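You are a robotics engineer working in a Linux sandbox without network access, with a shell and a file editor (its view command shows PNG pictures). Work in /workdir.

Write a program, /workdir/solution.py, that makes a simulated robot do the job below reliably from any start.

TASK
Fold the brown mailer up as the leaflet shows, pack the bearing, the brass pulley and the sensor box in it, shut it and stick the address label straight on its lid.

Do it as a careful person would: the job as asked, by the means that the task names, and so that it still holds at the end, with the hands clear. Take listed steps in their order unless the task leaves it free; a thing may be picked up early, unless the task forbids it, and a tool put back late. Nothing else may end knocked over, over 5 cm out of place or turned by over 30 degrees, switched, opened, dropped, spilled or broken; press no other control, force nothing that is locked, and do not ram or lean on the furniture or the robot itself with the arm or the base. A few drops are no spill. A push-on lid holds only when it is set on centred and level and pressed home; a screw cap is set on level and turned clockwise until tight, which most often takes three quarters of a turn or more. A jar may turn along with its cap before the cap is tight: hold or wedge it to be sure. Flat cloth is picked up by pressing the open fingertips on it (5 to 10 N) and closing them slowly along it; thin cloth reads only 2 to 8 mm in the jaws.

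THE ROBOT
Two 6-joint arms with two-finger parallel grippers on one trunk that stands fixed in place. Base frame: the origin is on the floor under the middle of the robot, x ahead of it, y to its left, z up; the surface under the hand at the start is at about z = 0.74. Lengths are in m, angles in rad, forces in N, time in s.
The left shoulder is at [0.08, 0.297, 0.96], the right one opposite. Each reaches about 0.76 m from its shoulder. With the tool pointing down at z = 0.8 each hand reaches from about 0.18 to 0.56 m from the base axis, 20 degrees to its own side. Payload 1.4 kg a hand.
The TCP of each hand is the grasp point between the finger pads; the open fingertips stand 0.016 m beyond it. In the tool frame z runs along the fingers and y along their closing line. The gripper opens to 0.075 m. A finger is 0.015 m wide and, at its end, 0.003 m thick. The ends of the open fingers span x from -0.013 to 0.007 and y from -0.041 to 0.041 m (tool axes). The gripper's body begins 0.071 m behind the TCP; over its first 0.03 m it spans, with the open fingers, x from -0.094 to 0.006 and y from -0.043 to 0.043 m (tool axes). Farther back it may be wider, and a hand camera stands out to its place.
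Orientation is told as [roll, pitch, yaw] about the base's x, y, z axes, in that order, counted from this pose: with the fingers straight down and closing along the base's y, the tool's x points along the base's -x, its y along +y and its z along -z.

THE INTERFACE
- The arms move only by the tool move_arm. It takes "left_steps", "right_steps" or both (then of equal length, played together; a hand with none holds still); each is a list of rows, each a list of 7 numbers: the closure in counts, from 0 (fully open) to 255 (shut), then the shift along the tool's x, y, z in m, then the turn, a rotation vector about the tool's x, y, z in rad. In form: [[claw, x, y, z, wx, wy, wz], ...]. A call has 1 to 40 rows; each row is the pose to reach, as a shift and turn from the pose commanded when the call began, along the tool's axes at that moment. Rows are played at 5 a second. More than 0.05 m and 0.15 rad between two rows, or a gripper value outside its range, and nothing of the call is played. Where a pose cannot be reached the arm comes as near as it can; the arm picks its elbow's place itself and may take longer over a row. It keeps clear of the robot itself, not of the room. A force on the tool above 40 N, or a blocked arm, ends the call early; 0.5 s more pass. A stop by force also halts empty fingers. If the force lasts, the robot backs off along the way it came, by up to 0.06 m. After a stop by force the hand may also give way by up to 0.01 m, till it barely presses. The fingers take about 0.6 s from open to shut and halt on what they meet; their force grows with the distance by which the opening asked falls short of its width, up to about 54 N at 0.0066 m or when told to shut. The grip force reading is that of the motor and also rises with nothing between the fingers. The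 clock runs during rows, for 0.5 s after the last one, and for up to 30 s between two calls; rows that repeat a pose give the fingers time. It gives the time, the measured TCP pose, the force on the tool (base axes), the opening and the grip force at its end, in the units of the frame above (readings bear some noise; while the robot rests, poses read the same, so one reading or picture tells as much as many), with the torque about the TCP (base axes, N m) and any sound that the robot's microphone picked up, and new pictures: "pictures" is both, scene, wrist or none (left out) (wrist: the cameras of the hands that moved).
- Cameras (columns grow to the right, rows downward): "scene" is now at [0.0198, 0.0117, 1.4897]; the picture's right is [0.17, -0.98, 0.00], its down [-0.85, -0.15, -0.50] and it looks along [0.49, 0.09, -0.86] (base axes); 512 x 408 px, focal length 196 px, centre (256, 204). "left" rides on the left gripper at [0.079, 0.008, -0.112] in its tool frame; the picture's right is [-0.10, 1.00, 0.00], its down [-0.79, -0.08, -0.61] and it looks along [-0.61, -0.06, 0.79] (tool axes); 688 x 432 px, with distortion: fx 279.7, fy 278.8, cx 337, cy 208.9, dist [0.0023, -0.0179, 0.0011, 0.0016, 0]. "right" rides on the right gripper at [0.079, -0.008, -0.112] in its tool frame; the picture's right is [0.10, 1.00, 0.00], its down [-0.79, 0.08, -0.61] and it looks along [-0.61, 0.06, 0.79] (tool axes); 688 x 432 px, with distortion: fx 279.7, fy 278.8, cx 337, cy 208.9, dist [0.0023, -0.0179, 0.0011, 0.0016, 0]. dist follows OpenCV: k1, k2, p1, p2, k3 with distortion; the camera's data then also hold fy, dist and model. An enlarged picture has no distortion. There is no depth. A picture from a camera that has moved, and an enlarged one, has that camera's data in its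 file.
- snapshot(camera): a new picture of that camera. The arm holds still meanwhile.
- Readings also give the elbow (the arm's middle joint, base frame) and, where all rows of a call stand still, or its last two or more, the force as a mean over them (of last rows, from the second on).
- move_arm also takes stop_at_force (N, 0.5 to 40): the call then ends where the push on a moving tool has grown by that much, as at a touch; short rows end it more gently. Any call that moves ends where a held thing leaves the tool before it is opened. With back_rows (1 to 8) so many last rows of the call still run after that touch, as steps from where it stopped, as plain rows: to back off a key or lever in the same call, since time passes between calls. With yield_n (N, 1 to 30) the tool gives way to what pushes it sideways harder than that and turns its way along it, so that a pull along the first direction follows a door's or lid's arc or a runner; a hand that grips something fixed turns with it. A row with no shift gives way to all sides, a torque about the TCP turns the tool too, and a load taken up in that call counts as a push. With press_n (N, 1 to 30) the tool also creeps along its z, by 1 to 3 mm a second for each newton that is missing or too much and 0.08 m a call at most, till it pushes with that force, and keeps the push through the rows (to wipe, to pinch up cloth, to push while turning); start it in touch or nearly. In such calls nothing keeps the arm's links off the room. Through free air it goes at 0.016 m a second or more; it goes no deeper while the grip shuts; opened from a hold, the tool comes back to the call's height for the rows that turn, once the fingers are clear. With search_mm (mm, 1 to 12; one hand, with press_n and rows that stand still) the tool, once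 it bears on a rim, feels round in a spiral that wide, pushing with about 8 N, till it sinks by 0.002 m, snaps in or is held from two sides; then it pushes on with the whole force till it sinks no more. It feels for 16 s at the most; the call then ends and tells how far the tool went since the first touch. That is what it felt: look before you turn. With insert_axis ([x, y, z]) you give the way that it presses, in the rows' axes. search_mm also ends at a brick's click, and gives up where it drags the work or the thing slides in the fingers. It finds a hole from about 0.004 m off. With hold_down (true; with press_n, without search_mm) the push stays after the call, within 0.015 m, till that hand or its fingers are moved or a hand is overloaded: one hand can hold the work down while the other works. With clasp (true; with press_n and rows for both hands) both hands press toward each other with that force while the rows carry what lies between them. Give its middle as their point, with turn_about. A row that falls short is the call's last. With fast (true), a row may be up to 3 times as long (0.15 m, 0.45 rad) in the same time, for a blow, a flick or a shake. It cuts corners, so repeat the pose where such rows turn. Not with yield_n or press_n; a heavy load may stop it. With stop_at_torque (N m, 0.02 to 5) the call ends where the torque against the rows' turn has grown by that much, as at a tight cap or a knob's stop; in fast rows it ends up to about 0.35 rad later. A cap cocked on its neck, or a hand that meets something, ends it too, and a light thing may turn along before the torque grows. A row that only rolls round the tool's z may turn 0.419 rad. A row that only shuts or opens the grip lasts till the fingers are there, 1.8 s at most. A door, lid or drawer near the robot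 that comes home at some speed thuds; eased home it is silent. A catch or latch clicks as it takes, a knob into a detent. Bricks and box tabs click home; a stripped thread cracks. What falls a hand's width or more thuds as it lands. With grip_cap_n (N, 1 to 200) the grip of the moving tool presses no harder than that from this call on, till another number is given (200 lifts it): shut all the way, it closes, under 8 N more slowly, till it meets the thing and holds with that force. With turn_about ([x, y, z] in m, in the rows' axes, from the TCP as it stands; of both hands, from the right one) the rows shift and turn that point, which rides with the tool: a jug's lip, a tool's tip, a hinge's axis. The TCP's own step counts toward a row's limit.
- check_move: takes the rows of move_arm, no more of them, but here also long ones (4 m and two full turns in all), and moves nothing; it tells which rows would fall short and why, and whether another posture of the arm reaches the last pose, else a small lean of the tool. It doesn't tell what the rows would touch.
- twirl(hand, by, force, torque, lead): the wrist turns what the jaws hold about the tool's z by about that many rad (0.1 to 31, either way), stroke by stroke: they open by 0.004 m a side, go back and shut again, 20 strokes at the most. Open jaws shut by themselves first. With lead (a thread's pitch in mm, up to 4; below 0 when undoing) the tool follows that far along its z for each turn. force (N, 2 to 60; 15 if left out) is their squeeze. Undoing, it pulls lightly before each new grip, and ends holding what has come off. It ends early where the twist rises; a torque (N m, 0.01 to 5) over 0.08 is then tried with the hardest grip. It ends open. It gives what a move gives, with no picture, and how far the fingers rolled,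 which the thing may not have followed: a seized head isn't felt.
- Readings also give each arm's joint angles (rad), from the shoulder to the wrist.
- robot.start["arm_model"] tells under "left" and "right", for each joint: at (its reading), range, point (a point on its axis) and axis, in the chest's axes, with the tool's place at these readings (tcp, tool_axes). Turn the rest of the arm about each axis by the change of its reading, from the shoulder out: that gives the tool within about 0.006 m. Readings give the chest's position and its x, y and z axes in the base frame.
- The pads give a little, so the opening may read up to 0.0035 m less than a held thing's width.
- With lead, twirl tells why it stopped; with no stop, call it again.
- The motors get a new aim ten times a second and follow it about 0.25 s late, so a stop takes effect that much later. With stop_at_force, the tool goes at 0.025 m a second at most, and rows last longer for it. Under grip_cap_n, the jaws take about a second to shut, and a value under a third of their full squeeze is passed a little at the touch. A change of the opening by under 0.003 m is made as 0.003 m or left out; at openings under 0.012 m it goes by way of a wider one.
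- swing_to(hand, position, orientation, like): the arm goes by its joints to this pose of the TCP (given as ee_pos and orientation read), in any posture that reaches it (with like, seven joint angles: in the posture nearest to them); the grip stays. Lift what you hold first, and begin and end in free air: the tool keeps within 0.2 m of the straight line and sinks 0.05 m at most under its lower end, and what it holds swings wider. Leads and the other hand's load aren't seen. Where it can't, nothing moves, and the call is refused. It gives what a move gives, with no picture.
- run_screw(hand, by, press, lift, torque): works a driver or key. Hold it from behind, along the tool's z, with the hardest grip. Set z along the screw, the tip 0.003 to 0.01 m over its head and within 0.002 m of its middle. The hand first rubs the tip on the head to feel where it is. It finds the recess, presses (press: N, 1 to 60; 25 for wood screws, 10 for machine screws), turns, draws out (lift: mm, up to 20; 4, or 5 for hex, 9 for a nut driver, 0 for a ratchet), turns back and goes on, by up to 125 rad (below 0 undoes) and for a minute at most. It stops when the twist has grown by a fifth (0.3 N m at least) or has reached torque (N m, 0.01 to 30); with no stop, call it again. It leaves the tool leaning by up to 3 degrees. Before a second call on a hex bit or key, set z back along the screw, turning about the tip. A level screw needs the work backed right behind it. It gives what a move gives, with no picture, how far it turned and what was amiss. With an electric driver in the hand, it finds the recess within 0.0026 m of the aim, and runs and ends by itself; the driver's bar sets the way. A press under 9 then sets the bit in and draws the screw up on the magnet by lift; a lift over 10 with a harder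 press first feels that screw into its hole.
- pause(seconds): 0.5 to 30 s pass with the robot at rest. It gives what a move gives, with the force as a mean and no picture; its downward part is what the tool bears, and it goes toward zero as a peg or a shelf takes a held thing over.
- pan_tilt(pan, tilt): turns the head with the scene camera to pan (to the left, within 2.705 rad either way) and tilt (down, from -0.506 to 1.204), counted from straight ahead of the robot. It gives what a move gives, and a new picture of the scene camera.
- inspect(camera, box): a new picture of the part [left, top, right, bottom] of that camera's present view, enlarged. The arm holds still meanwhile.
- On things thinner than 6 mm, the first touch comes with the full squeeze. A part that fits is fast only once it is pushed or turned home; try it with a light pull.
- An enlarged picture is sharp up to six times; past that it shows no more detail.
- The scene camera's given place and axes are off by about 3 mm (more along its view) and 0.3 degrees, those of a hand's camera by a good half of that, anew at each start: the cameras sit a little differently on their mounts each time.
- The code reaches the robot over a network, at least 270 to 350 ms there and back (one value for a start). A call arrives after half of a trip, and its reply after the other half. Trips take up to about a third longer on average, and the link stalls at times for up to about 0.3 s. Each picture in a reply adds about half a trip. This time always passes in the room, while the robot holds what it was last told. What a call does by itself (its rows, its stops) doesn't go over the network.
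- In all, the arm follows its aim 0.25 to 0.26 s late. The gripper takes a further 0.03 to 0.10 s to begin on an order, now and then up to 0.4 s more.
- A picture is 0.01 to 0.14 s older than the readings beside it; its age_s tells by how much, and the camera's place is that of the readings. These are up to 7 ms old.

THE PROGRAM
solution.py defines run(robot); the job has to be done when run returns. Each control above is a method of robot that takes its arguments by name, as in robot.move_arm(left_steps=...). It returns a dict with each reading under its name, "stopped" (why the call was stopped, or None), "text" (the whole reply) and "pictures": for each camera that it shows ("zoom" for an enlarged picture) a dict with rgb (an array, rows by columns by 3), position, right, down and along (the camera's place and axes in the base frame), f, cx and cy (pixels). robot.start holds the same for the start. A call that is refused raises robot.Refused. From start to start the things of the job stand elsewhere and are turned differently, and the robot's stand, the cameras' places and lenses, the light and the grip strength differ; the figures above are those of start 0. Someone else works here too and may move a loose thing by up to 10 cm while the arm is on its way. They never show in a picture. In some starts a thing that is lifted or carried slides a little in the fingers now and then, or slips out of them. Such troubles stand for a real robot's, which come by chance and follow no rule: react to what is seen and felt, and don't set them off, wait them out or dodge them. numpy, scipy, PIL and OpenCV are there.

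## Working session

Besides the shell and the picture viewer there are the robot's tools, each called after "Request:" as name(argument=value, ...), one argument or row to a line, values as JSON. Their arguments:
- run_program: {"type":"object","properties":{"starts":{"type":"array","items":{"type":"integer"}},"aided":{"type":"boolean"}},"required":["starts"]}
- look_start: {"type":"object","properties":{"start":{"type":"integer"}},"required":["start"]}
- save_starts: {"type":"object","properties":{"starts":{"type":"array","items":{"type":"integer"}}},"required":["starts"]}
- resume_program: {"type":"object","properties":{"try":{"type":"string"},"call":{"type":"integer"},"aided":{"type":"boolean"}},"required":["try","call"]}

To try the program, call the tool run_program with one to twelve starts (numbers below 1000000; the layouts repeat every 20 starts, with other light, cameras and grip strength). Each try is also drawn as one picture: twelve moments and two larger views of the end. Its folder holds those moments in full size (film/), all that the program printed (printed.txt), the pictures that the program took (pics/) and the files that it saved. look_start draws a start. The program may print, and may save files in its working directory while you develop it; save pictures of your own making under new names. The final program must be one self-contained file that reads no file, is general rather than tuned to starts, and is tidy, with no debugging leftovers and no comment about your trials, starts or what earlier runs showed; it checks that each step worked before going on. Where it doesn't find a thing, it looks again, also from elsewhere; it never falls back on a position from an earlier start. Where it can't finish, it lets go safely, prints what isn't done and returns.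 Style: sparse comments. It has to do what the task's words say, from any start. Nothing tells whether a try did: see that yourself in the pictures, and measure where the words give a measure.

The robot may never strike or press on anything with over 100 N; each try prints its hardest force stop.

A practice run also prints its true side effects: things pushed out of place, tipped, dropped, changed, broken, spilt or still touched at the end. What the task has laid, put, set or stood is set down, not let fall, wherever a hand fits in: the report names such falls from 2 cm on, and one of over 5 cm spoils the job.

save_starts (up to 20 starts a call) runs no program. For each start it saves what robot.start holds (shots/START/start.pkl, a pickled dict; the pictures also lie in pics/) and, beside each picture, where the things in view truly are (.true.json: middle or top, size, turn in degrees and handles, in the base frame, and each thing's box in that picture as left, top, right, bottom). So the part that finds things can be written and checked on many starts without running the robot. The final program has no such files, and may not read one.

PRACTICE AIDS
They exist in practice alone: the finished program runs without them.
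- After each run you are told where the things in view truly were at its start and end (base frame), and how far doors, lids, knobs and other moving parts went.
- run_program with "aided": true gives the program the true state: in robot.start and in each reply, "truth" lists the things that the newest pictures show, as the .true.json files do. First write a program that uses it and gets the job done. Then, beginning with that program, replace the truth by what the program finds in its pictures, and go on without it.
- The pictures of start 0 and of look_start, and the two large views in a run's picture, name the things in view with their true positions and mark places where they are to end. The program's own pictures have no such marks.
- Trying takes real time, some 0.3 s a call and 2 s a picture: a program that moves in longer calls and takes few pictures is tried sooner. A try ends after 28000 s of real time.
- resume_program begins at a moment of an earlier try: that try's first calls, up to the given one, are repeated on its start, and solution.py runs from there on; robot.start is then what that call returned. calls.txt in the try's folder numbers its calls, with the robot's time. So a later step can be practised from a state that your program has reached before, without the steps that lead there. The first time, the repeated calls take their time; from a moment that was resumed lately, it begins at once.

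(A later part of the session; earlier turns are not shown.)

```bash
cd /workdir; cat src/c_fold.py
```

```text
# ---------------------------------------------------------------- folding

def polar(angle):
    return np.array([np.cos(angle * DEG), np.sin(angle * DEG)])


def span(a, b, step):
    return np.linspace(a, b, int(np.ceil(abs(b - a) / step)) + 1)


def blend(t, keys):
    return np.array([np.interp(t, list(keys), column) for column in zip(*keys.values())])


class Folder:
    """Folds the mailer. Places are in mm: toward the hand's own side, toward the lid, and up."""

    def __init__(self, arms, box):
        self.arms, self.box = arms, box
        self.rise = {h: 0.0 for h in HANDS}

    def axes(self, h):
        return self.box.R * [-SIDE[h], 1, 1]

    def place(self, h, at, R, gap, push, finger):
        """The aim that puts the middle of the fingertips, or the tip toward `finger`, at this place."""
        M = self.axes(h)
        lever = np.zeros(3) if finger is None else R[:, 1] * np.sign(R[:, 1] @ M @ finger) * gap * MM / 2
        p = self.box.centre + M @ at * MM + Z * self.rise[h]
        return Aim(p - lever, R, gap * MM, M @ push, np.cross(lever, M @ push))

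    def aim(self, h, at, pose, gap=0, push=(0, 0, 0), finger=None):
        """pose: the camera's turn from the front to the hand's own side, then the leans to that side and the front."""
        yaw, out, front = np.array(pose) * DEG
        lean = self.axes(h) @ [np.tan(out), 1e-9 - np.tan(front), 0]
        R = tool(self.box.yaw + np.pi / 2 - SIDE[h] * yaw, lean, np.arctan(np.linalg.norm(lean)))
        corner = max(4 * R[2, 0], -6 * R[2, 0]) + 2.5 * abs(R[2, 1])
        return self.place(h, at + corner * Z, R, gap, push, finger)

    def slanted(self, h, at, up, edge, push=(0, 0, 0), gap=0, finger=None):
        """Fingers that slant along `up`, their pads along `edge` and the camera away from it."""
        M, up = self.axes(h), unit(up)
        x = M @ unit((up @ edge) * up - edge)
        return self.place(h, at, np.column_stack([x, np.cross(x, M @ up), -M @ up]), gap, push, finger)

    def touched(self, h, sunk=3):
        """Takes the height at which the fingertip bears as the true one."""
        a = self.arms.aim[h]
        self.rise[h] += np.clip(self.arms.pose(h)[0][2] - a.p[2] - sunk * MM - 0.1 * MM * a.push[2], -8 * MM, 8 * MM)

    def hold(self, h, u, v, pose, force=18):
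        a = self.aim(h, (u, v, 2.6), pose)
        return [a.but(Z * z * MM) for z in (70, 22, 11, 7, 3.5, 0)] + [a.but(push=-Z * f) for f in (1, 2, 4, force)]

    def land(self, h, at, pose, gap=0, finger=None):
        a = self.aim(h, (*at, 0), pose, gap, finger=finger)
        return ([a.but(Z * z * MM) for z in (70, 22, 11, 7, 3.5, 0, -3)]
                + [self.aim(h, (*at, -3), pose, gap, (0, 0, -f), finger) for f in (1, 2, 4)])

    def clear(self, h, by=0.07):
        a = self.arms.aim[h].but(push=0 * Z, twist=0 * Z)
        return [a, a.but(Z * by)]

    def pry(self, h, hinge, length, pose, thrust, lift, angle):
        """Presses a pad on the edge of a flat panel and turns the panel up by friction."""
        A = self.arms
        hinge = np.array([*hinge, 0.0])

        def at(t, out=0.0, push=(0, 0), spin=(0, 0)):
            c, s = polar(t)
            radial, across = s * Z + c * X, c * Z - s * X
            f = -push[0] * X - push[1] * Z - spin[0] * radial + spin[1] * across
            return self.aim(h, hinge + (length + out) * radial, pose, 70, f, X)

        def turning(angles):
            return [at(t, spin=(thrust * (1 - t / 300), lift * min(1, 0.15 + t / 12))) for t in angles]

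        first = 390 / length
        for attempt in range(5):
            if attempt:
                A.go({h: [at(12), at(12, 11)] + self.land(h, (hinge + (length + 11) * X)[:2], pose, 70, X)[2:]})
            self.touched(h)
            way = [at(0, s, (f, 5)) for s, f in ((10, 1), (10, 2), (8, 3), (4, 3.5), (0, 3.5), (0, 4.5))]
            way += [at(0, 0, (f, 5)) for f in span(5.5, max(5.5, thrust), 2)]
            way += [at(0, 0, (thrust, down)) for down in (3, 1, 0)]
            A.go({h: way + turning(first * np.array([0.12, 0.37, 0.62, 1]))})
            self.note('edge', h, OTHER[h])
            if (at(0).p - A.pose(h)[0]) @ self.axes(h) @ X < 0.022:
                break
        return turning(span(1.6 * first, angle, 0.9 * first)), [at(angle - 8, spin=(thrust / 3, lift / 3)), at(angle - 15, 2), at(angle - 15, 14)]

    def pinch(self, h, grip, wide, force):
        """Comes from the side to a panel that has been turned up a little, and shuts the jaws on it."""
        side, under = self.axes(h) @ X, grip.R[:, 1] * SIDE[h]
        way = [grip.but(side * u * MM + Z * z * MM - under * 0.008, gap=wide * MM + 0.016)
               for u, z in ((36, 30), (36, 8), (34, 0), (22, 0), (10, 0))]
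        self.arms.go({h: way + [grip.but(gap=wide * MM)] + [grip] * 5}, grip_cap_n=force)

    def on_ear(self, h, wall, push=0.0):
        """The aim for jaws that hold a front ear, with the front wall at this angle."""
        c, s = polar(wall)
        t, n = np.array([0, -c, s]), np.array([0, s, c])
        up = unit([0.64 - 0.12 * s, 0.2, 0.75])
        w = unit(up - (up @ t) * t)
        return self.slanted(h, (85, -51.5, 1.3) + 36 * t + 17 * w, up, -t, push * (n - 0.5 * X))

    def front_wall(self, h):
        """Turns up an ear and lifts the front wall by it."""
        A, o = self.arms, OTHER[h]
        pose = (-5, 7, 4)
        A.go({h: [self.aside(h)] + self.land(h, (144, -72), pose, 70, X), o: self.hold(o, 36, -24, (50, 32, -4), 21)})
        up, off = self.pry(h, (85, -72), 48.3, pose, 6, 3, 48)
        A.go({h: up + up[-1:] + off})
        self.pinch(h, self.on_ear(h, 0), 24, 18)
        self.note('ear pinched', h, o, look=(85, -70))
        way = [self.on_ear(h, t, min(7, t / 3)) for t in span(6, 56, 7)]
        A.go({h: way + way[-1:]})
        self.note('lifted', h, o, look=(85, -70))
        free = self.on_ear(h, 24).but(gap=0.024)
        A.go({h: [self.on_ear(h, 38, 2), self.on_ear(h, 24), free, free, free.but(-free.R[:, 2] * 0.04)]}, grip_cap_n=200)

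    def on_wall(self, h, wall, gap=0, push=(0, 0), depth=24, u=72):
        """The aim for jaws astride the end of the front wall, the outer pad on its top edge."""
        t, n = np.array([0, *polar(180 - wall)]), np.array([0, *polar(90 - wall)])
        hand = np.array([0, *polar(180 - max(wall, 72))])
        slant = np.interp(wall, (40, 76), (32, 41)) * DEG
        p = (u, -51.5, 1.3) + 54 * t - depth * hand - 1.3 * n * (gap > 0)
        return self.slanted(h, np.maximum(p, (0, -200, 6)), np.cos(slant) * hand + np.sin(slant) * X, -X, (0, *push), gap, -Y)

    def front_over(self, h):
        """Gets behind the front wall, pushes it up, then grips it and bends it over."""
        A, o = self.arms, OTHER[h]
        start = self.on_wall(h, 15, 70).but(-self.axes(h) @ Y * 0.012)
        way = [self.aim(h, (115, -85, 80), (45, 28, 8), 70), start.but(Z * 0.055), start.but(Z * 0.015), start]
        way += [self.on_wall(h, 18, 70, (2, 0)), self.on_wall(h, 20, 70, (5, 1))]
        for t in span(26, 76, 8):
            thrust, across = np.interp(t, (35, 70), (4.5, 0)), np.interp(t, (20, 34, 76), (1.5, 4.5, 5.5))
            push = across * polar(90 - t) - thrust * polar(180 - t)
            way.append(self.on_wall(h, t, np.interp(t, (30, 76), (70, 34)), push, np.interp(t, (35, 76), (20, 24))))
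        A.go({h: way + way[-1:]})
        self.note('pushed', h, o, look=(0, -51))
        A.go({h: [self.on_wall(h, 76, 20, (4, 0)), self.on_wall(h, 78, 0, (2, -1))] + [self.on_wall(h, 80, 0, (0, -3))] * 4})
        self.note('gripped', h, o, look=(0, -51))
        A.go({o: self.clear(o, 0.03) + [self.aside(o)]})
        way = [self.on_wall(h, t, 0, (0, -5)).but(twist=-0.3 * self.box.u) for t in span(86, 144, 8)]
        A.go({h: way + way[-1:]})
        self.note('bent', h, look=(0, -51))
        free = self.on_wall(h, 82).but(gap=0.03)
        way = [self.on_wall(h, t, 0, (0, -3)) for t in span(130, 82, 12)]
        A.go({h: way + [free, free, free.but(Z * 0.05)]})
        self.note('released', h, look=(0, -51))

    def on_wing(self, h, wall, push=(0, 0)):
        """The aim for jaws that hold a wing, with the back wall and the lid at this angle."""
        t = np.array([0, *polar(min(wall * 1.04, 137))])
        up = unit([0.66, -0.28, 0.7])
        p = np.array([77, *((51.5, 1.3) + 53 * polar(wall))]) + 58 * t + 30 * unit(up - (up @ t) * t) - 8 * up
        return self.slanted(h, p, up, t, (0, *push))

    def press_wall(self, h, end, wall, force=0.0, above=0.0):
        """The aim for a fingertip on the outside of the back (end 1) or front (end -1) wall, bent far over."""
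        v, z = (51.5, 1.3) + 43 * polar(wall) + 1.3 * polar(wall - 90)
        return self.aim(h, (45, v * end, z + above), (90, 28, -15 * end), 0, (0, 0, -force))

    def back_wall(self, h):
        """Turns up a wing of the lid, and by it bends the back wall over."""
        A, o = self.arms, OTHER[h]
        pose = (-10, 6, 18)
        A.go({h: self.land(h, (133, 166), pose, 70, X), o: self.clear(o, 0.04) + self.hold(o, 55, 150, (35, 24, 24))})
        up, off = self.pry(h, (77, 166), 45, pose, 6.5, 3.5, 55)
        A.go({h: up + up[-1:] + off})
        self.pinch(h, self.on_wing(h, 0), 28, 14)
        self.note('wing pinched', h, o)
        A.go({o: self.clear(o, 0.05) + self.hold(o, 40, 5, (80, 21, 3), 21)})
        way = [self.on_wing(h, t, min(3.5, t / 6) * polar(90 + t)) for t in span(6, 74, 10)]
        A.go({h: way + [self.on_wing(h, t) for t in (62, 50, 38)]})
        A.go({o: self.clear(o, 0.06) + self.hold(o, 132, -5, (-15, 32, 6), 22)})
        self.note('moved', h, o)
        way = [self.on_wing(h, t, t / 32 * polar(np.interp(t, (0, 105, 136), (90, 195, 265)))).but(-Z * 0.004 * (t < 110))
               for t in span(50, 136, 10)]
        A.go({h: way + way[-1:]})
        self.note('wall 136', h, o, look=(0, 51))
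        beside = self.aim(o, (145, 15, 65), (30, 32, -8))
        A.go({o: self.clear(o, 0.02) + [beside, self.press_wall(o, 1, 135, 0, 35), self.press_wall(o, 1, 135, 0, 5)]})
        self.note('beside', h, o, look=(0, 51))
        A.go({h: [self.on_wing(h, t, (0, -2)) for t in (138, 143, 148, 153, 156)],
              o: [self.press_wall(o, 1, t, f) for t, f in ((138, 1), (143, 3), (148, 6), (153, 9), (156, 9))]})
        self.note('pressed', h, o, look=(0, 51))
        A.go({h: [self.on_wing(h, t, (0, -2)) for t in (159, 162, 162)],
              o: [self.press_wall(o, 1, t, f) for t, f in ((159, 11), (162, 13), (162, 13))]})
        self.note('pressed', h, o, look=(0, 51))
        A.go({h: [self.on_wing(h, t, (0, -2)) for t in (165, 168, 168)],
              o: [self.press_wall(o, 1, t, f) for t, f in ((165, 15), (168, 17), (168, 17))]})
        self.note('pressed', h, o, look=(0, 51))
        A.go({h: [self.on_wing(h, t, (0, -2.5)) for t in (160, 148, 136, 136, 136)],
              o: [self.press_wall(o, 1, 160, 8), self.press_wall(o, 1, 148, 2), self.press_wall(o, 1, 135), self.press_wall(o, 1, 135, 0, 35), beside]})
        A.go({o: [self.aside(o)]})
        way = [self.on_wing(h, t, (0, (90 - t) / 15)) for t in span(126, 90, 12)]
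        free = way[-1].but(gap=0.03)
        A.go({h: way + [free, free, free.but(-free.R[:, 2] * 0.05)]}, grip_cap_n=200)
        self.note('released', h, o, look=(0, 51))

    def steady(self, h, box=None, depth=26, u=56):
        """Grips the front wall, slides the mailer to a new place and presses it down there."""
        def at(wall, gap=0, down=0):
            return self.on_wall(h, wall, gap, (0, -down), depth, u)
        wide = at(82).but(gap=0.04)
        way = [self.aside(h), wide.but(Z * 0.05), wide] + [at(82)] * 4
        self.box = box or self.box
        self.arms.go({h: way + [at(84)] * 2 + [at(86, 0, 4), at(88, 0, 16)]}, step=0.02)

    def aside(self, h):
        return self.aim(h, (165, -20, 110), (30, 15, 8))

    def ear(self, h, end):
        """Sweeps an ear of the back (end 1) or front (end -1) wall round till it nearly meets its wall."""
        A = self.arms
        poses = ({-30: (10, 52, 24), 30: (10, 52, 34), 68: (15, 52, 38), 85: (45, 47, 38), 100: (75, 46, 32), 115: (90, 44, 26)}
                 if end > 0 else {0: (55, 28, 18), 75: (75, 32, 10), 150: (82, 45, -5)})

        def at(t, r=36, push=0.0):
            u, v = (85, 56 if end > 0 else 53) + r * polar(-t) + 4 * polar(90 - t)
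            f = push * polar(-90 - t)
            return self.aim(h, (u, v * end, 19 if end > 0 else 14), blend(t, poses), 0, (f[0], f[1] * end, 0))

        side = self.axes(h) @ X
        start = at(-30, 42)
        A.go({h: [start.but(side * 0.04 + Z * 0.06), start.but(side * 0.03 + Z * 0.01), start]})
        self.note('ear start', h)
        way = [at(t, 38, max(0, t / 110, (t - 110) / 16)) for t in span(-10, 156, 15)]
        A.go({h: way + way[-1:]})
        self.note('ear over', h, look=(85, 0))
        way = [at(t) for t in span(135, 75, 20)]
        A.go({h: way + [way[-1].but(side * 0.03 + Z * 0.05)]})
        self.note('ear free', h, look=(85, 0))

    def front_ear(self, h):
        self.ear(h, -1)

    def back_ear(self, h):
        self.ear(h, 1)

    def upright(self, h):
        """Pulls the back wall upright by its ear."""
        def at(wall, gap=0, push=0, u=85):
            v, z = (51.5, 1.3) + 30 * polar(wall) + 25 * polar(wall + 90)
            return self.aim(h, (u, v, z - 3), (0, 0, wall - 47), gap, (0, -push / 4, -push)).but(twist=self.box.u * push / 35)
        A = self.arms
        wide = at(72, 50, u=88)
        A.go({h: [wide.but(Z * 0.06 - self.box.v * 0.02), wide.but(Z * 0.02), wide, at(72, 20)] + [at(72)] * 4}, grip_cap_n=200)
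        A.go({h: [at(77, 0, 3), at(83, 0, 6), at(89, 0, 9)] + [at(94, 0, 11)] * 3})
        self.note('ear down', h, look=(85, 0))
        free = at(90, 30)
        A.go({h: [at(90, 0, 3), at(90)] + [free] * 3 + [free.but(Z * 0.05 - self.box.v * 0.03)]})
        self.note('let go', h, look=(85, 0))

    def let_go(self, h, gap=0.03, by=0.07):
        a = self.arms.aim[h].but(push=0 * Z, twist=0 * Z)
        self.arms.go({h: [a] + [a.but(gap=gap)] * 3 + [a.but(-a.R[:, 2] * by, gap=gap), self.aside(h)]}, grip_cap_n=200)

    def side_top(self, h):
        """Turns up the inner wall of a side and bends it well over."""
        A, v, pose = self.arms, -30, (-6, 6, 20)
        A.go({h: self.land(h, (212, v), pose, 70, X)})
        way = self.pry(h, (125, v), 75.5, pose, 4, 2, 30)[0]
        way += [self.aim(h, (u, v, z), pose, 70, (-f, 0, 0), X) for u, z, f in ((170, 42, 2), (150, 44, 1.5), (128, 44, 1.5), (112, 41, 1))]
        way += [self.aim(h, (105, v, 34), pose, 70, (-0.5, 0, -1), X)] * 2
        A.go({h: way})
        self.note('top bent', h, look=(120, 0))
        A.go({h: [self.aim(h, (u, v, z), pose, 70, finger=X) for u, z in ((118, 52), (140, 70), (165, 85))]})
        self.note('top free', h, look=(120, 0))

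    def side_wall(self, h):
        """Shovels the outer wall up, then squeezes the inner wall down over the ears till its tab is in the slot."""
        A, v = self.arms, -20

        def at(u, z, out, gap, push=(0, 0)):
            return self.aim(h, (u, v, z), (0, out, 22), gap, (push[0], 0, push[1]), X)

        way = [at(185, 50, 42, 75)] + self.land(h, (160, v), (0, 42, 22), 75, X)[1:]
        A.go({h: way})
        self.touched(h)
        way = [at(u, 0, 42, 75, (-f, -1.5)) for u, f in ((156, 1), (150, 2), (144, 3), (140, 4), (139, 5))]
        for t in (3, 7, 12, *span(19, 92, 10)):
            thrust, across = np.interp(t, (20, 60), (5, 0.5)), np.interp(t, (0, 25, 90), (0.5, 3, 4))
            u, z = (88.3, 1.3) + np.interp(t, (10, 50), (50, 43)) * polar(t) + 2 * polar(t - 90)
            way.append(at(u, z, 42, 75, across * polar(t + 90) - thrust * polar(t)))
        A.go({h: way + way[-1:]})
        self.note('side up', h, look=(85, 0))

    def side_down(self, h):
        """Squeezes the inner wall down over the ears, then drags it lower till its tab clicks into the slot."""
        A, v = self.arms, -20

        def at(u, z, out, gap, push=(0, 0)):
            return self.aim(h, (u, v, z), (0, out, 22), gap, (push[0], 0, push[1]), X)

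        A.go({h: [at(90, z, out, gap, (-f, -d)) for z, out, gap, f, d in (
            (44, 40, 56, 4, 0), (44, 34, 44, 4, 0), (40, 27, 42, 3.5, 0.5), (35, 20, 40, 3, 1.5), (26, 10, 38, 2, 3), (18, 2, 36, 1, 3))]})
        A.clicked = False
        for attempt in range(4):
            A.go({h: [self.on_side(h, 30, 0, 19, -10)] * 2 + [self.on_side(h, 0, 0, 19, -10)] * 5
                  + [self.on_side(h, 0, 0, 19, out) for out in (-4, 3, 3, 0, 0)]}, grip_cap_n=200)
            self.note('squeezed', h, look=(85, 0))
            if A.gap(h) < 0.012:
                way = [self.on_side(h, 0, 4 + roll / 2 + 2 * attempt, 19, -roll).but(twist=SIDE[h] * self.box.v * roll / 8.5)
                       for roll in (4, 8, 12, 15, 15, 15)]
                A.go({h: way})
                self.note('rolled', h, look=(85, 0))
                A.go({h: [way[-1].but(gap=0.012), way[2].but(gap=0.02), self.on_side(h, 30, 0, 19, -8), self.on_side(h, 30)]})
                if A.clicked:
                    return
        raise Failed('a side wall does not latch')

    def on_side(self, h, gap=0, down=0, z=26, out=0):
        return self.aim(h, (85 - out / 2, -20, z), (0, out, 22), gap, (0, 0, -down))

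    def hold_side(self, h, box=None):
        """Grips a finished side wall, slides the mailer to a new place and presses it down there."""
        self.arms.go({h: [self.on_side(h, 30)] + [self.on_side(h)] * 5}, grip_cap_n=200)
        self.box = box or self.box
        way = [self.on_side(h, 0, f).but(twist=SIDE[h] * self.box.v * f / 30) for f in (0, 0, 4, 12)]
        self.arms.go({h: way}, step=0.02)

    def by_wing(self, h, u, v, gap, push=(0, 0, 0), z=110):
        """The aim for jaws that come from the side, astride the upright lid; the left ones pass under the tuck flap."""
        up, edge = ((0.83, 0.03, 0.56), -Z) if h == 'left' else ((0.76, -0.03, 0.65), Z)
        return self.slanted(h, (u, 53 + v, z), up, edge, push, gap)

    def hold_lid(self, h):
        way = [self.aside(h), self.by_wing(h, 150, 0, 44, z=150), self.by_wing(h, 125, 0, 44), self.by_wing(h, 56, 0, 44)]
        self.arms.go({h: way + [self.by_wing(h, 56, 0, 0)] * 6 + [self.by_wing(h, 56, 0, 0, (0, 0, -7))]}, grip_cap_n=200)

    def wing(self, h):
        """Sweeps a wing forward with one finger till it is inside the jaws."""
        path = (145, 22, 0, 0), (113, 20, 0, 0), (112, 0, 0, 1), (108, -18, 1, 2), (96, -30, 1.5, 1.5), (78, -33, 2, 0), (64, -31, 2, -0.5), (52, -27, 2, 0)
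        self.arms.go({h: [self.by_wing(h, 145, 0, 54, z=125)] + [self.by_wing(h, u, v + 27, 54, (-inward, -forward, 0)) for u, v, inward, forward in path]})
        self.note('wing over', h, OTHER[h], look=(85, 50))

    def first_wing(self, h):
        """Squeezes the wing so far that it springs back square."""
        A = self.arms
        self.wing(h)
        A.go({h: [self.by_wing(h, 51, -7, 17, (-1, 0, 0))] * 5}, grip_cap_n=200)
        A.go({h: [self.by_wing(h, u, -8, 44, z=z) for u, z in ((52, 110), (56, 110), (85, 110), (110, 125))] + [self.aside(h)]})
        self.note('wing free', h, OTHER[h], look=(85, 50))

    def last_wing(self, h):
        """Folds the second wing while the other hand holds the tuck flap, then holds the lid through it."""
        A, o = self.arms, OTHER[h]
        way = [self.aside(o).but(Z * 0.09)] + [self.on_lid(o, 89, along, 0, gap) for along, gap in ((165, 36), (112, 36))]
        A.go({o: way + [self.on_lid(o, 89, 112)] * 5 + [self.on_lid(o, 89, 112, push=(-8, 0))]})
        self.note('flap pinched', h, o, look=(0, 50))
        A.go({h: [self.by_wing(h, 56, 0, gap) for gap in (0, 30, 44, 44)]})
        self.wing(h)
        A.go({h: [self.by_wing(h, 51, -7, 17, (-1, 0, 0))] * 2 + [self.by_wing(h, 52, -1.3, 0)] * 4 + [self.by_wing(h, 52, -1.3, 0, (0, 0, -7))]})
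        self.note('wing squeezed', h, o, look=(85, 50))
        A.go({o: [self.on_lid(o, 89, along, 0, gap) for along, gap in ((112, 0), (112, 30), (112, 30), (165, 30))]})

    def on_lid(self, h, lid, along, over=0.0, gap=0, push=(0, 0), lean=None, finger=None):
        """The aim for jaws at the lid's far edge; `lid` is its slope, `along` and `over` count from its hinge."""
        t, n = np.array([0, *polar(180 - lid)]), np.array([0, *polar(90 - lid)])
        hand = t if lean is None else np.array([0, *polar(90 + lean)])
        return self.slanted(h, (-10, 52.3, 54.5) + along * t + over * n, hand + 0.85 * X, -X, push[0] * t + push[1] * n, gap, finger)

    def flap(self, h):
        """Pushes the tuck flap over with one finger while the other hand holds the lid, and stays on it."""
        A, o = self.arms, OTHER[h]
        held, rest = A.aim[o], A.pose(o)[0]
        force, t, r, give = 6.5, 0.0, 38.0, 0.0

        def at(angle, force):
            up, front = r * polar(angle)
            return self.on_lid(h, 89, 100 + up, 3 - front - give, 54, force * polar(-90 - angle), finger=-Y)

        def against(way):
            return [held.but(push=held.push - self.box.v * f, twist=self.box.u * f * 0.06) for f in (a.push @ self.box.v for a in way)]

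        start = self.on_lid(h, 89, 100 + r, 18, 54, finger=-Y)
        A.go({h: [start.but(Z * 0.032), start]})
        A.settle(h)
        way = [at(0, 2), at(0, 4.5)]
        for _ in range(14):
            way += [at(t + ahead, force) for ahead in (6, 12, 12)]
            A.go({h: way, o: against(way)})
            give = np.clip(2 * (rest - A.pose(o)[0]) @ self.box.v / MM, -6, 10)
            tip = (A.pose(h)[0] - self.on_lid(h, 89, 100, 3 - give, 54, finger=-Y).p) / MM
            tip = np.array([tip[2], -tip @ self.box.v - 0.3 * force])
            was, t, way = t, np.arctan2(tip[1], tip[0]) / DEG, []
            r = np.clip(np.linalg.norm(tip), 33, 38)
            self.note('flap %.0f r %.0f give %.0f force %.1f' % (t, np.linalg.norm(tip), give, force), h, o, look=(0, 50))
            force = min(force + np.clip((was + 13 - t) / 8, -1.2, 1.5), 15)
            if t > 78:
                break
        A.go({h: self.squeeze_flap(h), o: [held]}, grip_cap_n=200)
        self.note('flap held', h, o, look=(0, 50))

    def squeeze_flap(self, h):
        return [self.on_lid(h, 89, along, 1.5, gap, (-f, 0), finger=Y) for along, gap, f in
                ((96, 42, 7), (91, 36, 7), (84, 30, 7), (78, 24, 6), (78, 16, 4), (78, 16, 2), (78, 16, 1), (78, 16, 1))]

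    def shut(self, h):
        """Squeezes the tuck flap, lowers the lid by it and lets the flap spring out behind the front wall."""
        A = self.arms
        o = OTHER[h]
        A.go({o: [self.by_wing(o, u, -5, gap) for u, gap in ((52, 0), (52, 14), (52, 14), (75, 16), (100, 20), (135, 20))] + [self.aside(o)]})
        self.note('flap squeezed', h, look=(0, 50))
        way = [self.on_lid(h, t, 78, 1.5, 16, finger=Y).but(push=-Z * 4, twist=self.box.u * 0.15) for t in span(84, 37, 10)]
        A.go({h: way + way[-1:]})
        self.note('lowered', h, look=(0, 0))
        A.go({h: [self.on_lid(h, t, 78, 1.3, gap, (0, -3), lean, Y) for t, lean, gap in
                  ((31, 52, 16), (26, 48, 19), (21, 45, 19), (15, 42, 22), (15, 42, 22))]})
        self.note('entered', h, look=(0, 0))
        A.go({h: [self.on_lid(h, t, 78, 1.3, gap, (0, -3.5), lean, Y) for t, lean, gap in ((14, 30, 31), (13, 15, 44), (12, 8, 56))]})
        self.note('unrolled', h, look=(0, 0))
        A.go({h: [self.on_lid(h, t, 78, 1.3, 56, (0, -f), 8, Y) for t, f in ((10, 5), (4, 7), (0, 9), (-1, 10), (-1, 10))]})
        self.note('home', h, look=(0, 0))
        A.go({h: self.clear(h, 0.12) + [self.aside(h).but(Z * 0.08)]})
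        self.note('off', h, look=(0, 0))
```

```bash
cd /workdir; cat src/d_pack.py src/e_job.py
```

```text
# ---------------------------------------------------------------- room for the hands

FINGER = ((-4, 6, 2.5, 0), (-15, 6, 4.5, 13), (-27, 6, 6.5, 26), (-45, 7, 13, 43), (-63, 8, 20, 60), (-94, 9, 25, 72))
JAWS = np.array([(x, s * t, -z) for *ends, t, z in FINGER for x in (*ends, sum(ends) / 2) for s in (-1, 1)]) * MM
BODY = np.array([(x, y, z) for x in (68, 97) for y in (-14, 14) for z in (114, 142)] + [(x, 0, 125) for x in (20, 45)]
                + [(x, y, 98) for x in (-94, -44, 6) for y in (-43, 43)]
                + [(-44 + r * c, r * s, z) for r, z in ((29, 130), (45, 170), (45, 215)) for c, s in map(polar, range(0, 360, 45))]) * [MM, MM, -MM]
PARK = {h: Aim([0.25, 0.5 * SIDE[h], 0.99], DOWN, OPEN) for h in HANDS}


def hull(a):
    """Points on the hand."""
    return a.p + np.vstack([JAWS + np.sign(JAWS) * Y * a.gap / 2, BODY]) @ a.R.T


class Solid(Box):
    """An upright thing with a rounded rectangle for its foot; sizes are in mm."""

    def __init__(self, centre, yaw, half, radius, top):
        super().__init__(centre, yaw)
        self.half, self.radius, self.top = np.array(half) * MM, radius * MM, top * MM

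    def beside(self, P):
        q = abs((P - self.centre) @ self.R)[..., :2] - self.half
        return np.linalg.norm(np.maximum(q, 0), axis=-1) + np.minimum(q.max(-1), 0) - self.radius

    def distance(self, P):
        return np.maximum(self.beside(P), P[..., 2] - TABLE - self.top).min()


TRUNK = [Solid((0, 0), 0, (152, 430), 0, 155)] + [Solid(shoulder(h), 0, (0, 0), 65, 300) for h in HANDS]


def room(h, a, solids):
    """How much room the hand has at this aim, from the things round it, the robot and the ends of its reach."""
    P = hull(a)
    return min([(inverse(h, a.p, a.R)[1] - 0.06) / 10, P[-len(BODY):, 2].min() - TABLE - 0.005] + [s.distance(P) for s in TRUNK + solids])


def route(h, start, end, height):
    """Aims that lift the hand to this height, take it across by its joints and leave it over the end."""
    def raised(a):
        return a.but(Z * max(0, TABLE + height - hull(a)[:, 2].min()), push=0 * Z, twist=0 * Z)

    a, b = (inverse(h, c.p, c.R)[0] for c in (raised(start), raised(end)))
    across = [raised(Aim(*forward(h, a + (b - a) * t)[:2], end.gap)) for t in (0.25, 0.5, 0.75)]
    return [start.but(push=0 * Z, twist=0 * Z), raised(start)] + across + [raised(end)]


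def moved(box, P):
    """Carries points from a mailer at the origin to this one."""
    return box.centre + (P - TABLE * Z) @ box.R.T


def rim_points(folds):
    shapes = outlines(Box((0, 0), 0), folds)
    return np.vstack([a + (np.roll(a, -1, 0) - a) * t for a in shapes for t in (0, 1 / 3, 2 / 3)])


class Rehearsal:
    """Stands in for the arms and notes their aims, to choose a place for the mailer before the steps are taken."""

    def __init__(self, folds, *steps):
        self.aim, self.aims, self.rim = {}, {}, rim_points(folds)
        folder = Folder(self, Box((0, 0), 0))
        self.aim = {h: folder.aside(h) for h in HANDS}
        for step, h in steps:
            step(folder, h)

    def go(self, ways, **options):
        for h, way in ways.items():
            self.aims.update({(h, *np.round(a.p / 0.025), *np.round(rotvec(a.R) / 0.25)): a for a in way})
            self.aim[h] = way[-1]
        self.clicked = True

    def pose(self, h):
        return self.aim[h].p, self.aim[h].R

    def gap(self, h):
        return self.aim[h].gap

    def settle(self, *hands, **options):
        pass

    def points(self, box):
        return moved(box, np.vstack([self.rim] + [hull(a) for a in self.aims.values()]))

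    def best_place(self, x, y, solids, nearest, turns=(0,)):
        """The place nearest to x, y that leaves the hands and the mailer enough room."""
        P, best = self.points(Box((0, 0), 0)), (-np.inf, None)
        shifts = itertools.product(np.arange(-0.06, 0.051, 0.01), np.arange(-0.06, 0.11, 0.02), turns)
        for cost, dx, dy, turn in sorted((np.hypot(dx, dy / 2) / 20 + abs(turn) / 1e4, dx, dy, turn) for dx, dy, turn in shifts):
            box = Box((x + dx, y + dy), (turn - 90) * DEG)
            space = min([0.015, x + dx - nearest + 0.015] + [s.distance(moved(box, P)) + 0.004 * (s in TRUNK) for s in TRUNK + solids])
            if space - cost > best[0]:
                reach = min(inverse(key[0], moved(box, a.p), box.R @ a.R)[1] for key, a in self.aims.items())
                best = max(best, (min(space, reach / 10) - cost, box), key=lambda b: b[0])
        return best[1]


# ---------------------------------------------------------------- sliding the flat blank

NOTCHES = [(s * np.array([u, 0, 0]) + v * Y, s * c * X + n * Y) for s in (-1, 1)
           for u, v, (c, n) in ((138, 58, polar(45)), (138, -58, polar(-45)), (98, 109, polar(15)), (79, 206, polar(35)))]
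MIDDLE, SWEEP = (0, 41), 0.222


def between(a, b, t):
    """The blank part of the way from one place to another."""
    turned = Box((0, 0), a.yaw + (b.yaw - a.yaw) * t)
    return Box(a.at(*MIDDLE) * (1 - t) + b.at(*MIDDLE) * t - turned.at(*MIDDLE), turned.yaw)


def fingertip(h, p, yaw, lean):
    """The aim for a shut fingertip on the table; yaw and lean count from the line to the shoulder."""
    az = np.arctan2(*(p - shoulder(h))[1::-1])
    R = tool(az + yaw * DEG * SIDE[h], -heading(az) + 0.6 * Y * SIDE[h], lean * DEG)
    return Aim(p + Z * MM * (max(4 * R[2, 0], -6 * R[2, 0]) + 2.5 * abs(R[2, 1])), R, 0)


def best_cage(path, solids, front):
    """Two opposite notches of the blank for the fingertips, and how to hold the hands, along these places."""
    holds = {}
    for (k, (at, out)), h in itertools.product(enumerate(NOTCHES), HANDS):
        tips = [path[0].at(*at + 20 * out)] + [box.at(*at) for box in path]
        if min(p[0] for p in tips) > front + 0.008:
            options = []
            for pose in itertools.product((-50, 0, 40, 80), (10, 22, 34)):
                aims = [fingertip(h, p, *pose) for p in tips]
                space = min(0.02, *(room(h, a, solids) for a in aims))
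                options.append((space - pose[1] / 1e4 - abs(pose[0]) / 1e5, pose, np.array([hull(a) for a in aims])))
            holds[h, k] = sorted(options, key=lambda o: -o[0])[:4]
    best = (-np.inf, None)
    for (h, i), (o, j) in itertools.permutations(holds, 2):
        line = NOTCHES[i][0] - NOTCHES[j][0]
        opposed = min(unit(line) @ NOTCHES[i][1], -unit(line) @ NOTCHES[j][1]) if i != j else 0
        if (h, o) == HANDS and opposed > 0.3 and min(box.R[1] @ unit(line) for box in path) > 0.3:
            for a, b in itertools.product(holds[h, i], holds[o, j]):
                apart = np.linalg.norm(a[2][:, :, None] - b[2][:, None], axis=-1).min()
                score = min(a[0], b[0], (apart - 0.04) / 2) + opposed / 200 + (a[0] + b[0]) / 10
                best = max(best, (score, {h: (NOTCHES[i], a[1]), o: (NOTCHES[j], b[1])}), key=lambda c: c[0])
    return best


# ---------------------------------------------------------------- the parts

SHAPES = {'bearing': ((0, 0), 23.5, 18), 'pulley': ((0, 0), 21, 26), 'sensor box': ((39, 22), 0, 26)}
PACKING = {'bearing': (42, (16, 8), (30, 16), (35, 20), (35, 29)),  # the hand's lean, then the way in the mailer
           'pulley': (23, (-4, -16), (6, -24), (33, -24), (35, -17)),
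           'sensor box': (36, (-27, 0), (-27, 2))}


class Part(Solid):
    def __init__(self, name, centre, yaw=0.0):
        super().__init__(centre, yaw, *SHAPES[name])
        self.name, self.width, self.round = name, 2 * (self.half[1] + self.radius), not self.half[0]

    def grip(self, yaw, lean, roll, gap, above=0.0):
        """The aim for jaws round the part, leaning toward the camera and rolled to one side."""
        R = tool(yaw, -heading(yaw), lean * DEG) @ rot(X * roll * DEG)
        p = self.centre + R @ [2 * MM, 0, 9 * MM]
        p[2] = TABLE + above + (0.004 if self.round else 0.011) + 0.006 * abs(np.sin(lean * DEG)) + abs(roll) * 0.0003
        return Aim(p, R, gap)

    def best_grip(self, solids, leans, askew=False):
        """The room that the left hand has at best, with the yaw, lean, roll and opening for it."""
        turns = range(0, 360, 15) if self.round else [t + k for t in (0, 180) for k in ((0, -28, 28) if askew else (0,))]
        rolls = (0, -14, 14) if askew and not self.round else (0,)
        options = []
        for turn, lean, roll, gap in itertools.product(turns, leans, rolls, (OPEN, self.width + 0.014)):
            grip, skew = (self.yaw + turn * DEG, lean, roll, gap), (not self.round and turn % 180 > 0) + (roll != 0)
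            if gap == OPEN or not skew:
                space = min(room('left', self.grip(*grip, z), solids) for z in (0, 0.06))
                options.append((min(space, 0.012) + gap / 4 - abs(lean - leans[0]) / 2e4 - skew / 400 + np.cos(grip[0]) / 1e3, space, grip))
        return max(options)[1:]


# ---------------------------------------------------------------- the job

STANDING = {'front': 76, 'back': 86}
FORMED = {'front': 90, 'back': 89, 'front ear': 90, 'back ear': 90, 'outer': 90, 'top': 90, 'inner': 90}
SURE = {'bearing': 0.7, 'pulley': 0.62, 'sensor box': 0.68, 'label': 0.75}


class Job(Folder):
    def __init__(self, robot):
        super().__init__(Arms(robot), None)
        self.robot, self.cal = robot, Calibration(self.arms)
        self.folds, self.things = {}, {}

    def travel(self, ends, height=0.11, **options):
        self.arms.go({h: route(h, self.arms.aim[h], a, height) + [a] for h, a in ends.items()}, 0.047, 0.143, **options)

    def solids(self, *but):
        label = self.things['label']
        return [self.leaflet, Solid(label.at(0, 31), label.yaw, (60, 70), 0, 76)] + [
            self.things[name] for name in SHAPES if name in self.things and name not in but]

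    # ---- looking

    def look(self, *free):
        """Finds the mailer again; gives the share of its outline that was seen."""
        view = self.eye.zoom(self.box.at(0, 30, 20), 0.24)
        box, folds, seen = fit_mailer(view, search_mailer(view, self.box, self.folds, 0.11, 30), self.folds, free)
        self.note_look(box, folds, seen, free)
        if seen > 0.25:
            self.box, self.folds = box, folds
        return seen

    def seek(self, view, name, centre, reach, raised=0.0):
        turning = name in ('sensor box', 'label')
        place = spot(view, name, centre, reach, 0.002, np.arange(0, 360, 10 if turning else 360) * DEG, raised)[1]
        score, place = spot(view, name, place.centre, 0.008, 0.0007, place.yaw + (np.arange(-7, 8) * DEG if turning else np.zeros(1)), raised)
        return score, Part(name, place.centre, place.yaw) if name in SHAPES else place

    def find(self, *names):
        """Searches the table for these things."""
        best = dict.fromkeys(names, (0, None))
        for x, y, radius in ((0.45, 0.24, 0.29), (0.45, -0.26, 0.29), (0.33, 0.25, 0.2), (0.6, 0.25, 0.2), (0.45, 0, 0.2)):
            missing = [name for name in names if best[name][0] < SURE[name] + 0.06]
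            if missing:
                view = self.eye.zoom(np.array([x, y, TABLE]), radius)
            for name in missing:
                best[name] = max(best[name], self.seek(view, name, np.array([x, y]), radius), key=lambda b: b[0])
        for name, (score, place) in best.items():
            self.note_thing(name, score, place)
            if score < SURE[name]:
                raise Failed(f'the {name} cannot be found')
            self.things[name] = place

    def survey(self):
        self.travel(PARK, 0.2)
        self.eye = Eye(self.robot)
        wide = self.eye.wide
        self.box = search_mailer(wide, Box((0.42, 0), 0), {}, 0.3, 180)
        if self.look() < 0.4:
            raise Failed('the flat mailer cannot be found')
        foot = find_leaflet(wide)
        self.leaflet = Solid(foot.at(0, 40), foot.yaw, (195, 40), 0, 300)
        self.front = table_edge(wide, np.array([0.42, 0, TABLE]), -X)[0]
        self.left = table_edge(wide, np.array([0.42, 0.3, TABLE]), Y)[1]
        self.find(*LOOKS)

    def calibrate(self, poses):
        """Shows the flat blank to both hand cameras."""
        A = self.arms
        x, y = np.clip(self.box.at(0, 50)[:2], (0.33, -0.1), (0.41, 0.1))
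        for dx, dy, z, yaw, lean in poses:
            aims = {h: Aim([x + dx, y + dy * s, TABLE + z], tool(-yaw * DEG * s, Y * s, lean * DEG), OPEN) for h, s in SIDE.items()}
            A.go({h: [a] for h, a in aims.items()}, 0.045, pictures='wrist')
            for h in HANDS:
                self.cal.add(h, View(A.reply['pictures'][h]), self.box)
                A.aim[h] = Aim(*A.pose(h), OPEN)

    def measure_arms(self):
        self.calibrate([(0, 0.10, 0.13, 20, 9), (0, 0.13, 0.12, 70, 0), (-0.03, 0.11, 0.15, 45, 9)])
        if min(map(self.cal.count, HANDS)) < 2:
            self.travel(PARK)
            self.look()
            self.calibrate([(0.02, 0.10, 0.15, 30, 0), (-0.03, 0.14, 0.13, 60, 9), (-0.04, 0.09, 0.12, 5, 9)])
        if min(map(self.cal.count, HANDS)) < 2:
            raise Failed('the hand cameras do not see the flat mailer')

    # ---- making room

    def choose_places(self):
        """Where the mailer is to lie for each run of steps, and what that leaves of the table."""
        F, fixed = Folder, self.solids(*SHAPES)
        sides = {h: [(F.front_ear, h), (F.back_ear, h), (F.upright, h), (F.side_top, h), (F.side_wall, h), (F.side_down, h)] for h in HANDS}
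        runs = {'walls': (Rehearsal({}, (F.front_wall, 'right'), (F.front_over, 'right'), (F.back_wall, 'right')), 0.355, 0.03, 0.09),
                'right': (Rehearsal(STANDING, (F.steady, 'left'), *sides['right']), 0.405, 0.03, 0.1),
                'left': (Rehearsal(STANDING, (F.hold_side, 'right'), *sides['left']), 0.405, -0.01, 0.1)}
        self.places = {name: run.best_place(x, y, fixed, self.front + edge, (0, -8, 8, 14) if name == 'walls' else (0,))
                       for name, (run, x, y, edge) in runs.items()}
        self.places['lid'] = Box((0.41, 0.015), -90 * DEG)
        goal = self.places['walls'].at(*MIDDLE)
        self.pivot = max((goal + d for d in grid(0.08, 0.01).reshape(-1, 3) if (goal + d)[0] > self.front + 0.1),
                         key=lambda p: min(SWEEP + 0.01, *(s.beside(p) for s in fixed)) - np.linalg.norm(p - goal) / 10)
        path = self.blank_path(wrap(self.places['walls'].yaw - self.box.yaw), True)
        self.busy = np.vstack([runs[name][0].points(self.places[name]) for name in runs]
                              + [moved(box, rim_points({})) for box in path])

    def packing_room(self, name, parts):
        """The room for taking this part as packing needs it, with those that are packed later still there."""
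        box, part, order = self.places['lid'], parts[name], list(PACKING)
        solids = [parts[other] for other in order[order.index(name) + 1:] if other in parts] + self.solids(*SHAPES)
        space = part.best_grip(solids + [Solid(box.at(0, 15), box.yaw, (140, 75), 0, 260)], PACKING[name][:1])[0]
        return min(space, part.centre[1] - box.centre[1] - 0.2, part.distance(self.busy) - 0.015)

    def parking_spot(self, name, grip, stay):
        """A part's place out of the way, and the grip's yaw there."""
        others, options = self.solids(name), []
        for x, y in itertools.product(np.arange(max(0.3, self.front + 0.05), 0.57, 0.02), np.arange(0.3, min(self.left - 0.055, 0.47), 0.02)):
            part = Part(name, (x, y))
            free = min(min(s.beside(part.centre) for s in others) - 0.06, part.distance(self.busy) - 0.015)
            options.append((min(free, 0.025) - abs(x - {'bearing': 0.38, 'pulley': 0.44, 'sensor box': 0.5}[name]) / 15 - y / 25, x, y))
        best = (-np.inf, None, None)
        for _, x, y in sorted(options, reverse=True)[:25]:
            yaws = np.array([0, 20, -20, 45, -45, 90, -90, 180, 160, 200]) * DEG
            space, yaw = max((min(0.012, room('left', Part(name, (x, y)).grip(yaw, *grip[1:]), others)) - k / 1e4, yaw) for k, yaw in enumerate(yaws))
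            parts = {**stay, name: Part(name, (x, y), yaw)}
            best = max(best, (min([space] + [self.packing_room(n, parts) for n in parts]), parts[name], yaw), key=lambda b: b[0])
            if best[0] > 0.009:
                break
        return best[1:]

    def fetch(self, name, leans, askew=False):
        """Takes the part with the left hand and lifts it; gives the grip."""
        A, h = self.arms, 'left'
        for _ in range(6):
            part = self.things[name]
            space, (yaw, *grip) = part.best_grip(self.solids(name) + self.standing(), leans, askew)
            self.travel({h: part.grip(yaw, *grip, 0.055)}, 0.055)
            A.settle(h, within=0.003, tries=1)
            score, seen = self.seek(self.cal.correct(h, View(self.robot.snapshot(camera=h)['pictures'][h])), name, part.centre, 0.03)
            self.note_thing(name, score, seen, 'space %.0f grip %s' % (space * 1000, np.round([yaw / DEG, *grip], 2)))
            turned = 0 if part.round else wrap(seen.yaw - part.yaw, np.pi)
            if score > SURE[name] - 0.1 and np.linalg.norm(seen.centre - part.centre) < 0.018 and abs(turned) < 0.2:
                a = seen.grip(yaw + turned, *grip)
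                A.go({h: [a.but(Z * 0.032)]})
                A.settle(h, tries=1)
                A.go({h: [a]}, step=0.012)
                A.settle(h, tries=1)
                A.go({h: [a.but(gap=0)] * 7}, grip_cap_n=25)
                A.go({h: [a.but(Z * 0.05, gap=0)]}, step=0.012)
                A.settle(h, within=0.003)
                self.note('lifted', h)
                if self.holds(part):
                    return (yaw, *grip)
                A.go({h: [a.but(Z * 0.004, gap=0)] + [a.but(Z * 0.004)] * 3 + [a.but(Z * 0.06)]}, step=0.015)
            self.travel({h: PARK[h]})
            self.find(name)
        raise Failed(f'the {name} cannot be picked up')

    def holds(self, part):
        return -0.008 < self.arms.gap('left') - part.width < 0.004

    def standing(self):
        return [Solid(self.box.centre, self.box.yaw, (90, 55), 0, 57), Solid(self.box.at(0, 53), self.box.yaw, (122, 4), 0, 255)] if self.folds else []

    def park(self, name, stay):
        """Sets a part aside where packing can take it."""
        A, h = self.arms, 'left'
        grip = self.fetch(name, (15, 0, 28, 42, 52, -12, -25), True)
        part, yaw = self.parking_spot(name, grip, stay)

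        def at(z, gap=0):
            return part.grip(yaw, *grip[1:3], gap, z * MM)

        self.travel({h: at(40)}, 0.05)
        A.settle(h, within=0.003, tries=1)
        held, wide = self.holds(part), min(OPEN, part.width + 0.02)
        self.note('parked %s %s' % (np.round(part.centre[:2], 2), held), h)
        A.go({h: [at(z) for z in (25, 14, 8, 4, 0, -3, -6, -6)] + [at(-3, wide)] * 4 + [at(20, wide), at(55, wide)]})
        self.things[name] = part

    def clear_table(self):
        for _ in range(4):
            parts = {name: self.things[name] for name in PACKING}
            stay = {name: part for name, part in parts.items() if self.packing_room(name, parts) > 0.004}
            if len(stay) == len(parts):
                return
            while len(stay) < len(parts):
                name = max((n for n in parts if n not in stay), key=lambda n: min(0.008, parts[n].best_grip(self.solids(n), (15, 42, -25))[0]) + parts[n].centre[1] / 100)
                self.park(name, stay)
                stay[name] = self.things[name]
            self.travel(PARK)
            self.find(*PACKING)
            if all(np.linalg.norm(self.things[name].centre - stay[name].centre) < 0.015 for name in stay):
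                return

    def blank_path(self, turn, last):
        """Places of the blank as it is turned by this much, and taken to where it is folded if that is the last turn."""
        goal = self.places['walls']
        stops = [self.box]
        if abs(turn) > 20 * DEG or not last:
            stops += [Box(self.pivot - Box((0, 0), yaw).at(*MIDDLE), yaw) for yaw in self.box.yaw + turn * np.array([0.1, 0.9 if last else 1])]
        stops += [Box(goal.centre, self.box.yaw + turn)] if last else []
        path = [self.box]
        for a, b in zip(stops, stops[1:]):
            far = np.linalg.norm(b.at(*MIDDLE) - a.at(*MIDDLE)) + 0.16 * abs(b.yaw - a.yaw)
            path += [between(a, b, t) for t in span(0, 1, 0.06 / (far + 1e-6))[1:]]
        return path

    def slide_blank(self):
        """Cages the blank between two fingertips and slides it toward its place."""
        A, turn, options = self.arms, wrap(self.places['walls'].yaw - self.box.yaw), []
        for part in [turn] + [np.sign(turn) * a * DEG for a in (95, 70, 45, 20, 0) if a * DEG < abs(turn) - 0.2]:
            path = self.blank_path(part, part == turn)
            options.append((*best_cage(path, self.solids(), self.front), path))
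            if options[-1][0] > 0.008:
                break
        score, cage, path = max(options, key=lambda o: o[0])
        if cage is None:
            raise Failed('the flat mailer cannot be slid into place')
        self.note('cage %.0f turn %.0f of %.0f %s' % (score * 1000, (path[-1].yaw - path[0].yaw) / DEG, turn / DEG, [(c[0][0][:2], c[1]) for c in cage.values()]))

        def tip(h, box, out=0.0, push=(0, 0, 0)):
            (at, outward), pose = cage[h]
            return fingertip(h, box.at(*at + out * outward), *pose).but(push=push)

        def squeeze(h, box):
            return 1.5 * unit(tip(OTHER[h], box).p - tip(h, box).p) - 3 * Z

        above = {h: tip(h, path[0], 20) for h in HANDS}
        self.travel({h: a.but(Z * 0.025) for h, a in above.items()})
        A.settle(*HANDS, within=0.002)
        A.go({h: [a.but(Z * z * MM) for z in (15, 10, 6, 3, 0, -3)] + [a.but(push=-Z * f) for f in (2, 3.5, 3.5)] for h, a in above.items()})
        self.note('landed', *HANDS)
        A.go({h: [tip(h, path[0], out, squeeze(h, path[0]) - 1.5 * path[0].R @ cage[h][0][1]) for out in (17, 10, 4, 0, 0)] for h in HANDS})
        self.note('seated', *HANDS)
        ways = {h: [tip(h, b, 0, squeeze(h, b) + 1.8 * units(tip(h, b).p - tip(h, a).p)) for a, b in zip(path, path[1:])] for h in HANDS}
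        A.go({h: way + way[-1:] for h, way in ways.items()}, step=0.018)
        self.note('slid', *HANDS)
        lag = {h: (A.aim[h].p - A.pose(h)[0]) * (1, 1, 0) for h in HANDS}
        A.go({h: [A.aim[h].but(0.8 * lag[h])] * 2 for h in HANDS})
        self.note('trimmed', *HANDS)
        ends = {h: A.aim[h].but(p=A.pose(h)[0] + 0.008 * path[-1].R @ cage[h][0][1], push=0 * Z) for h in HANDS}
        A.go({h: [a.but(push=-2 * Z), a, a.but(Z * 0.01), a.but(Z * 0.04)] for h, a in ends.items()})
        self.box = path[-1]

    def place_blank(self):
        goal = self.places['walls']
        for attempt in range(7):
            self.travel(PARK)
            if self.look() < 0.4:
                self.box = search_mailer(self.eye.zoom(goal.centre, 0.5), goal, {}, 0.25, 180)
                self.look()
            if (abs(self.box.centre - goal.centre) < np.array([0.01, 0.02, 1]) + attempt * 0.002).all() and abs(wrap(self.box.yaw - goal.yaw)) < (4 + attempt / 2) * DEG:
                return
            self.slide_blank()
        raise Failed('the flat mailer cannot be slid into place')

    def refine_arms(self):
        self.calibrate([(-0.02, 0.10, 0.07, 5, 9), (-0.04, 0.13, 0.05, 50, 22), (0.02, 0.14, 0.06, 80, 8)])
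```

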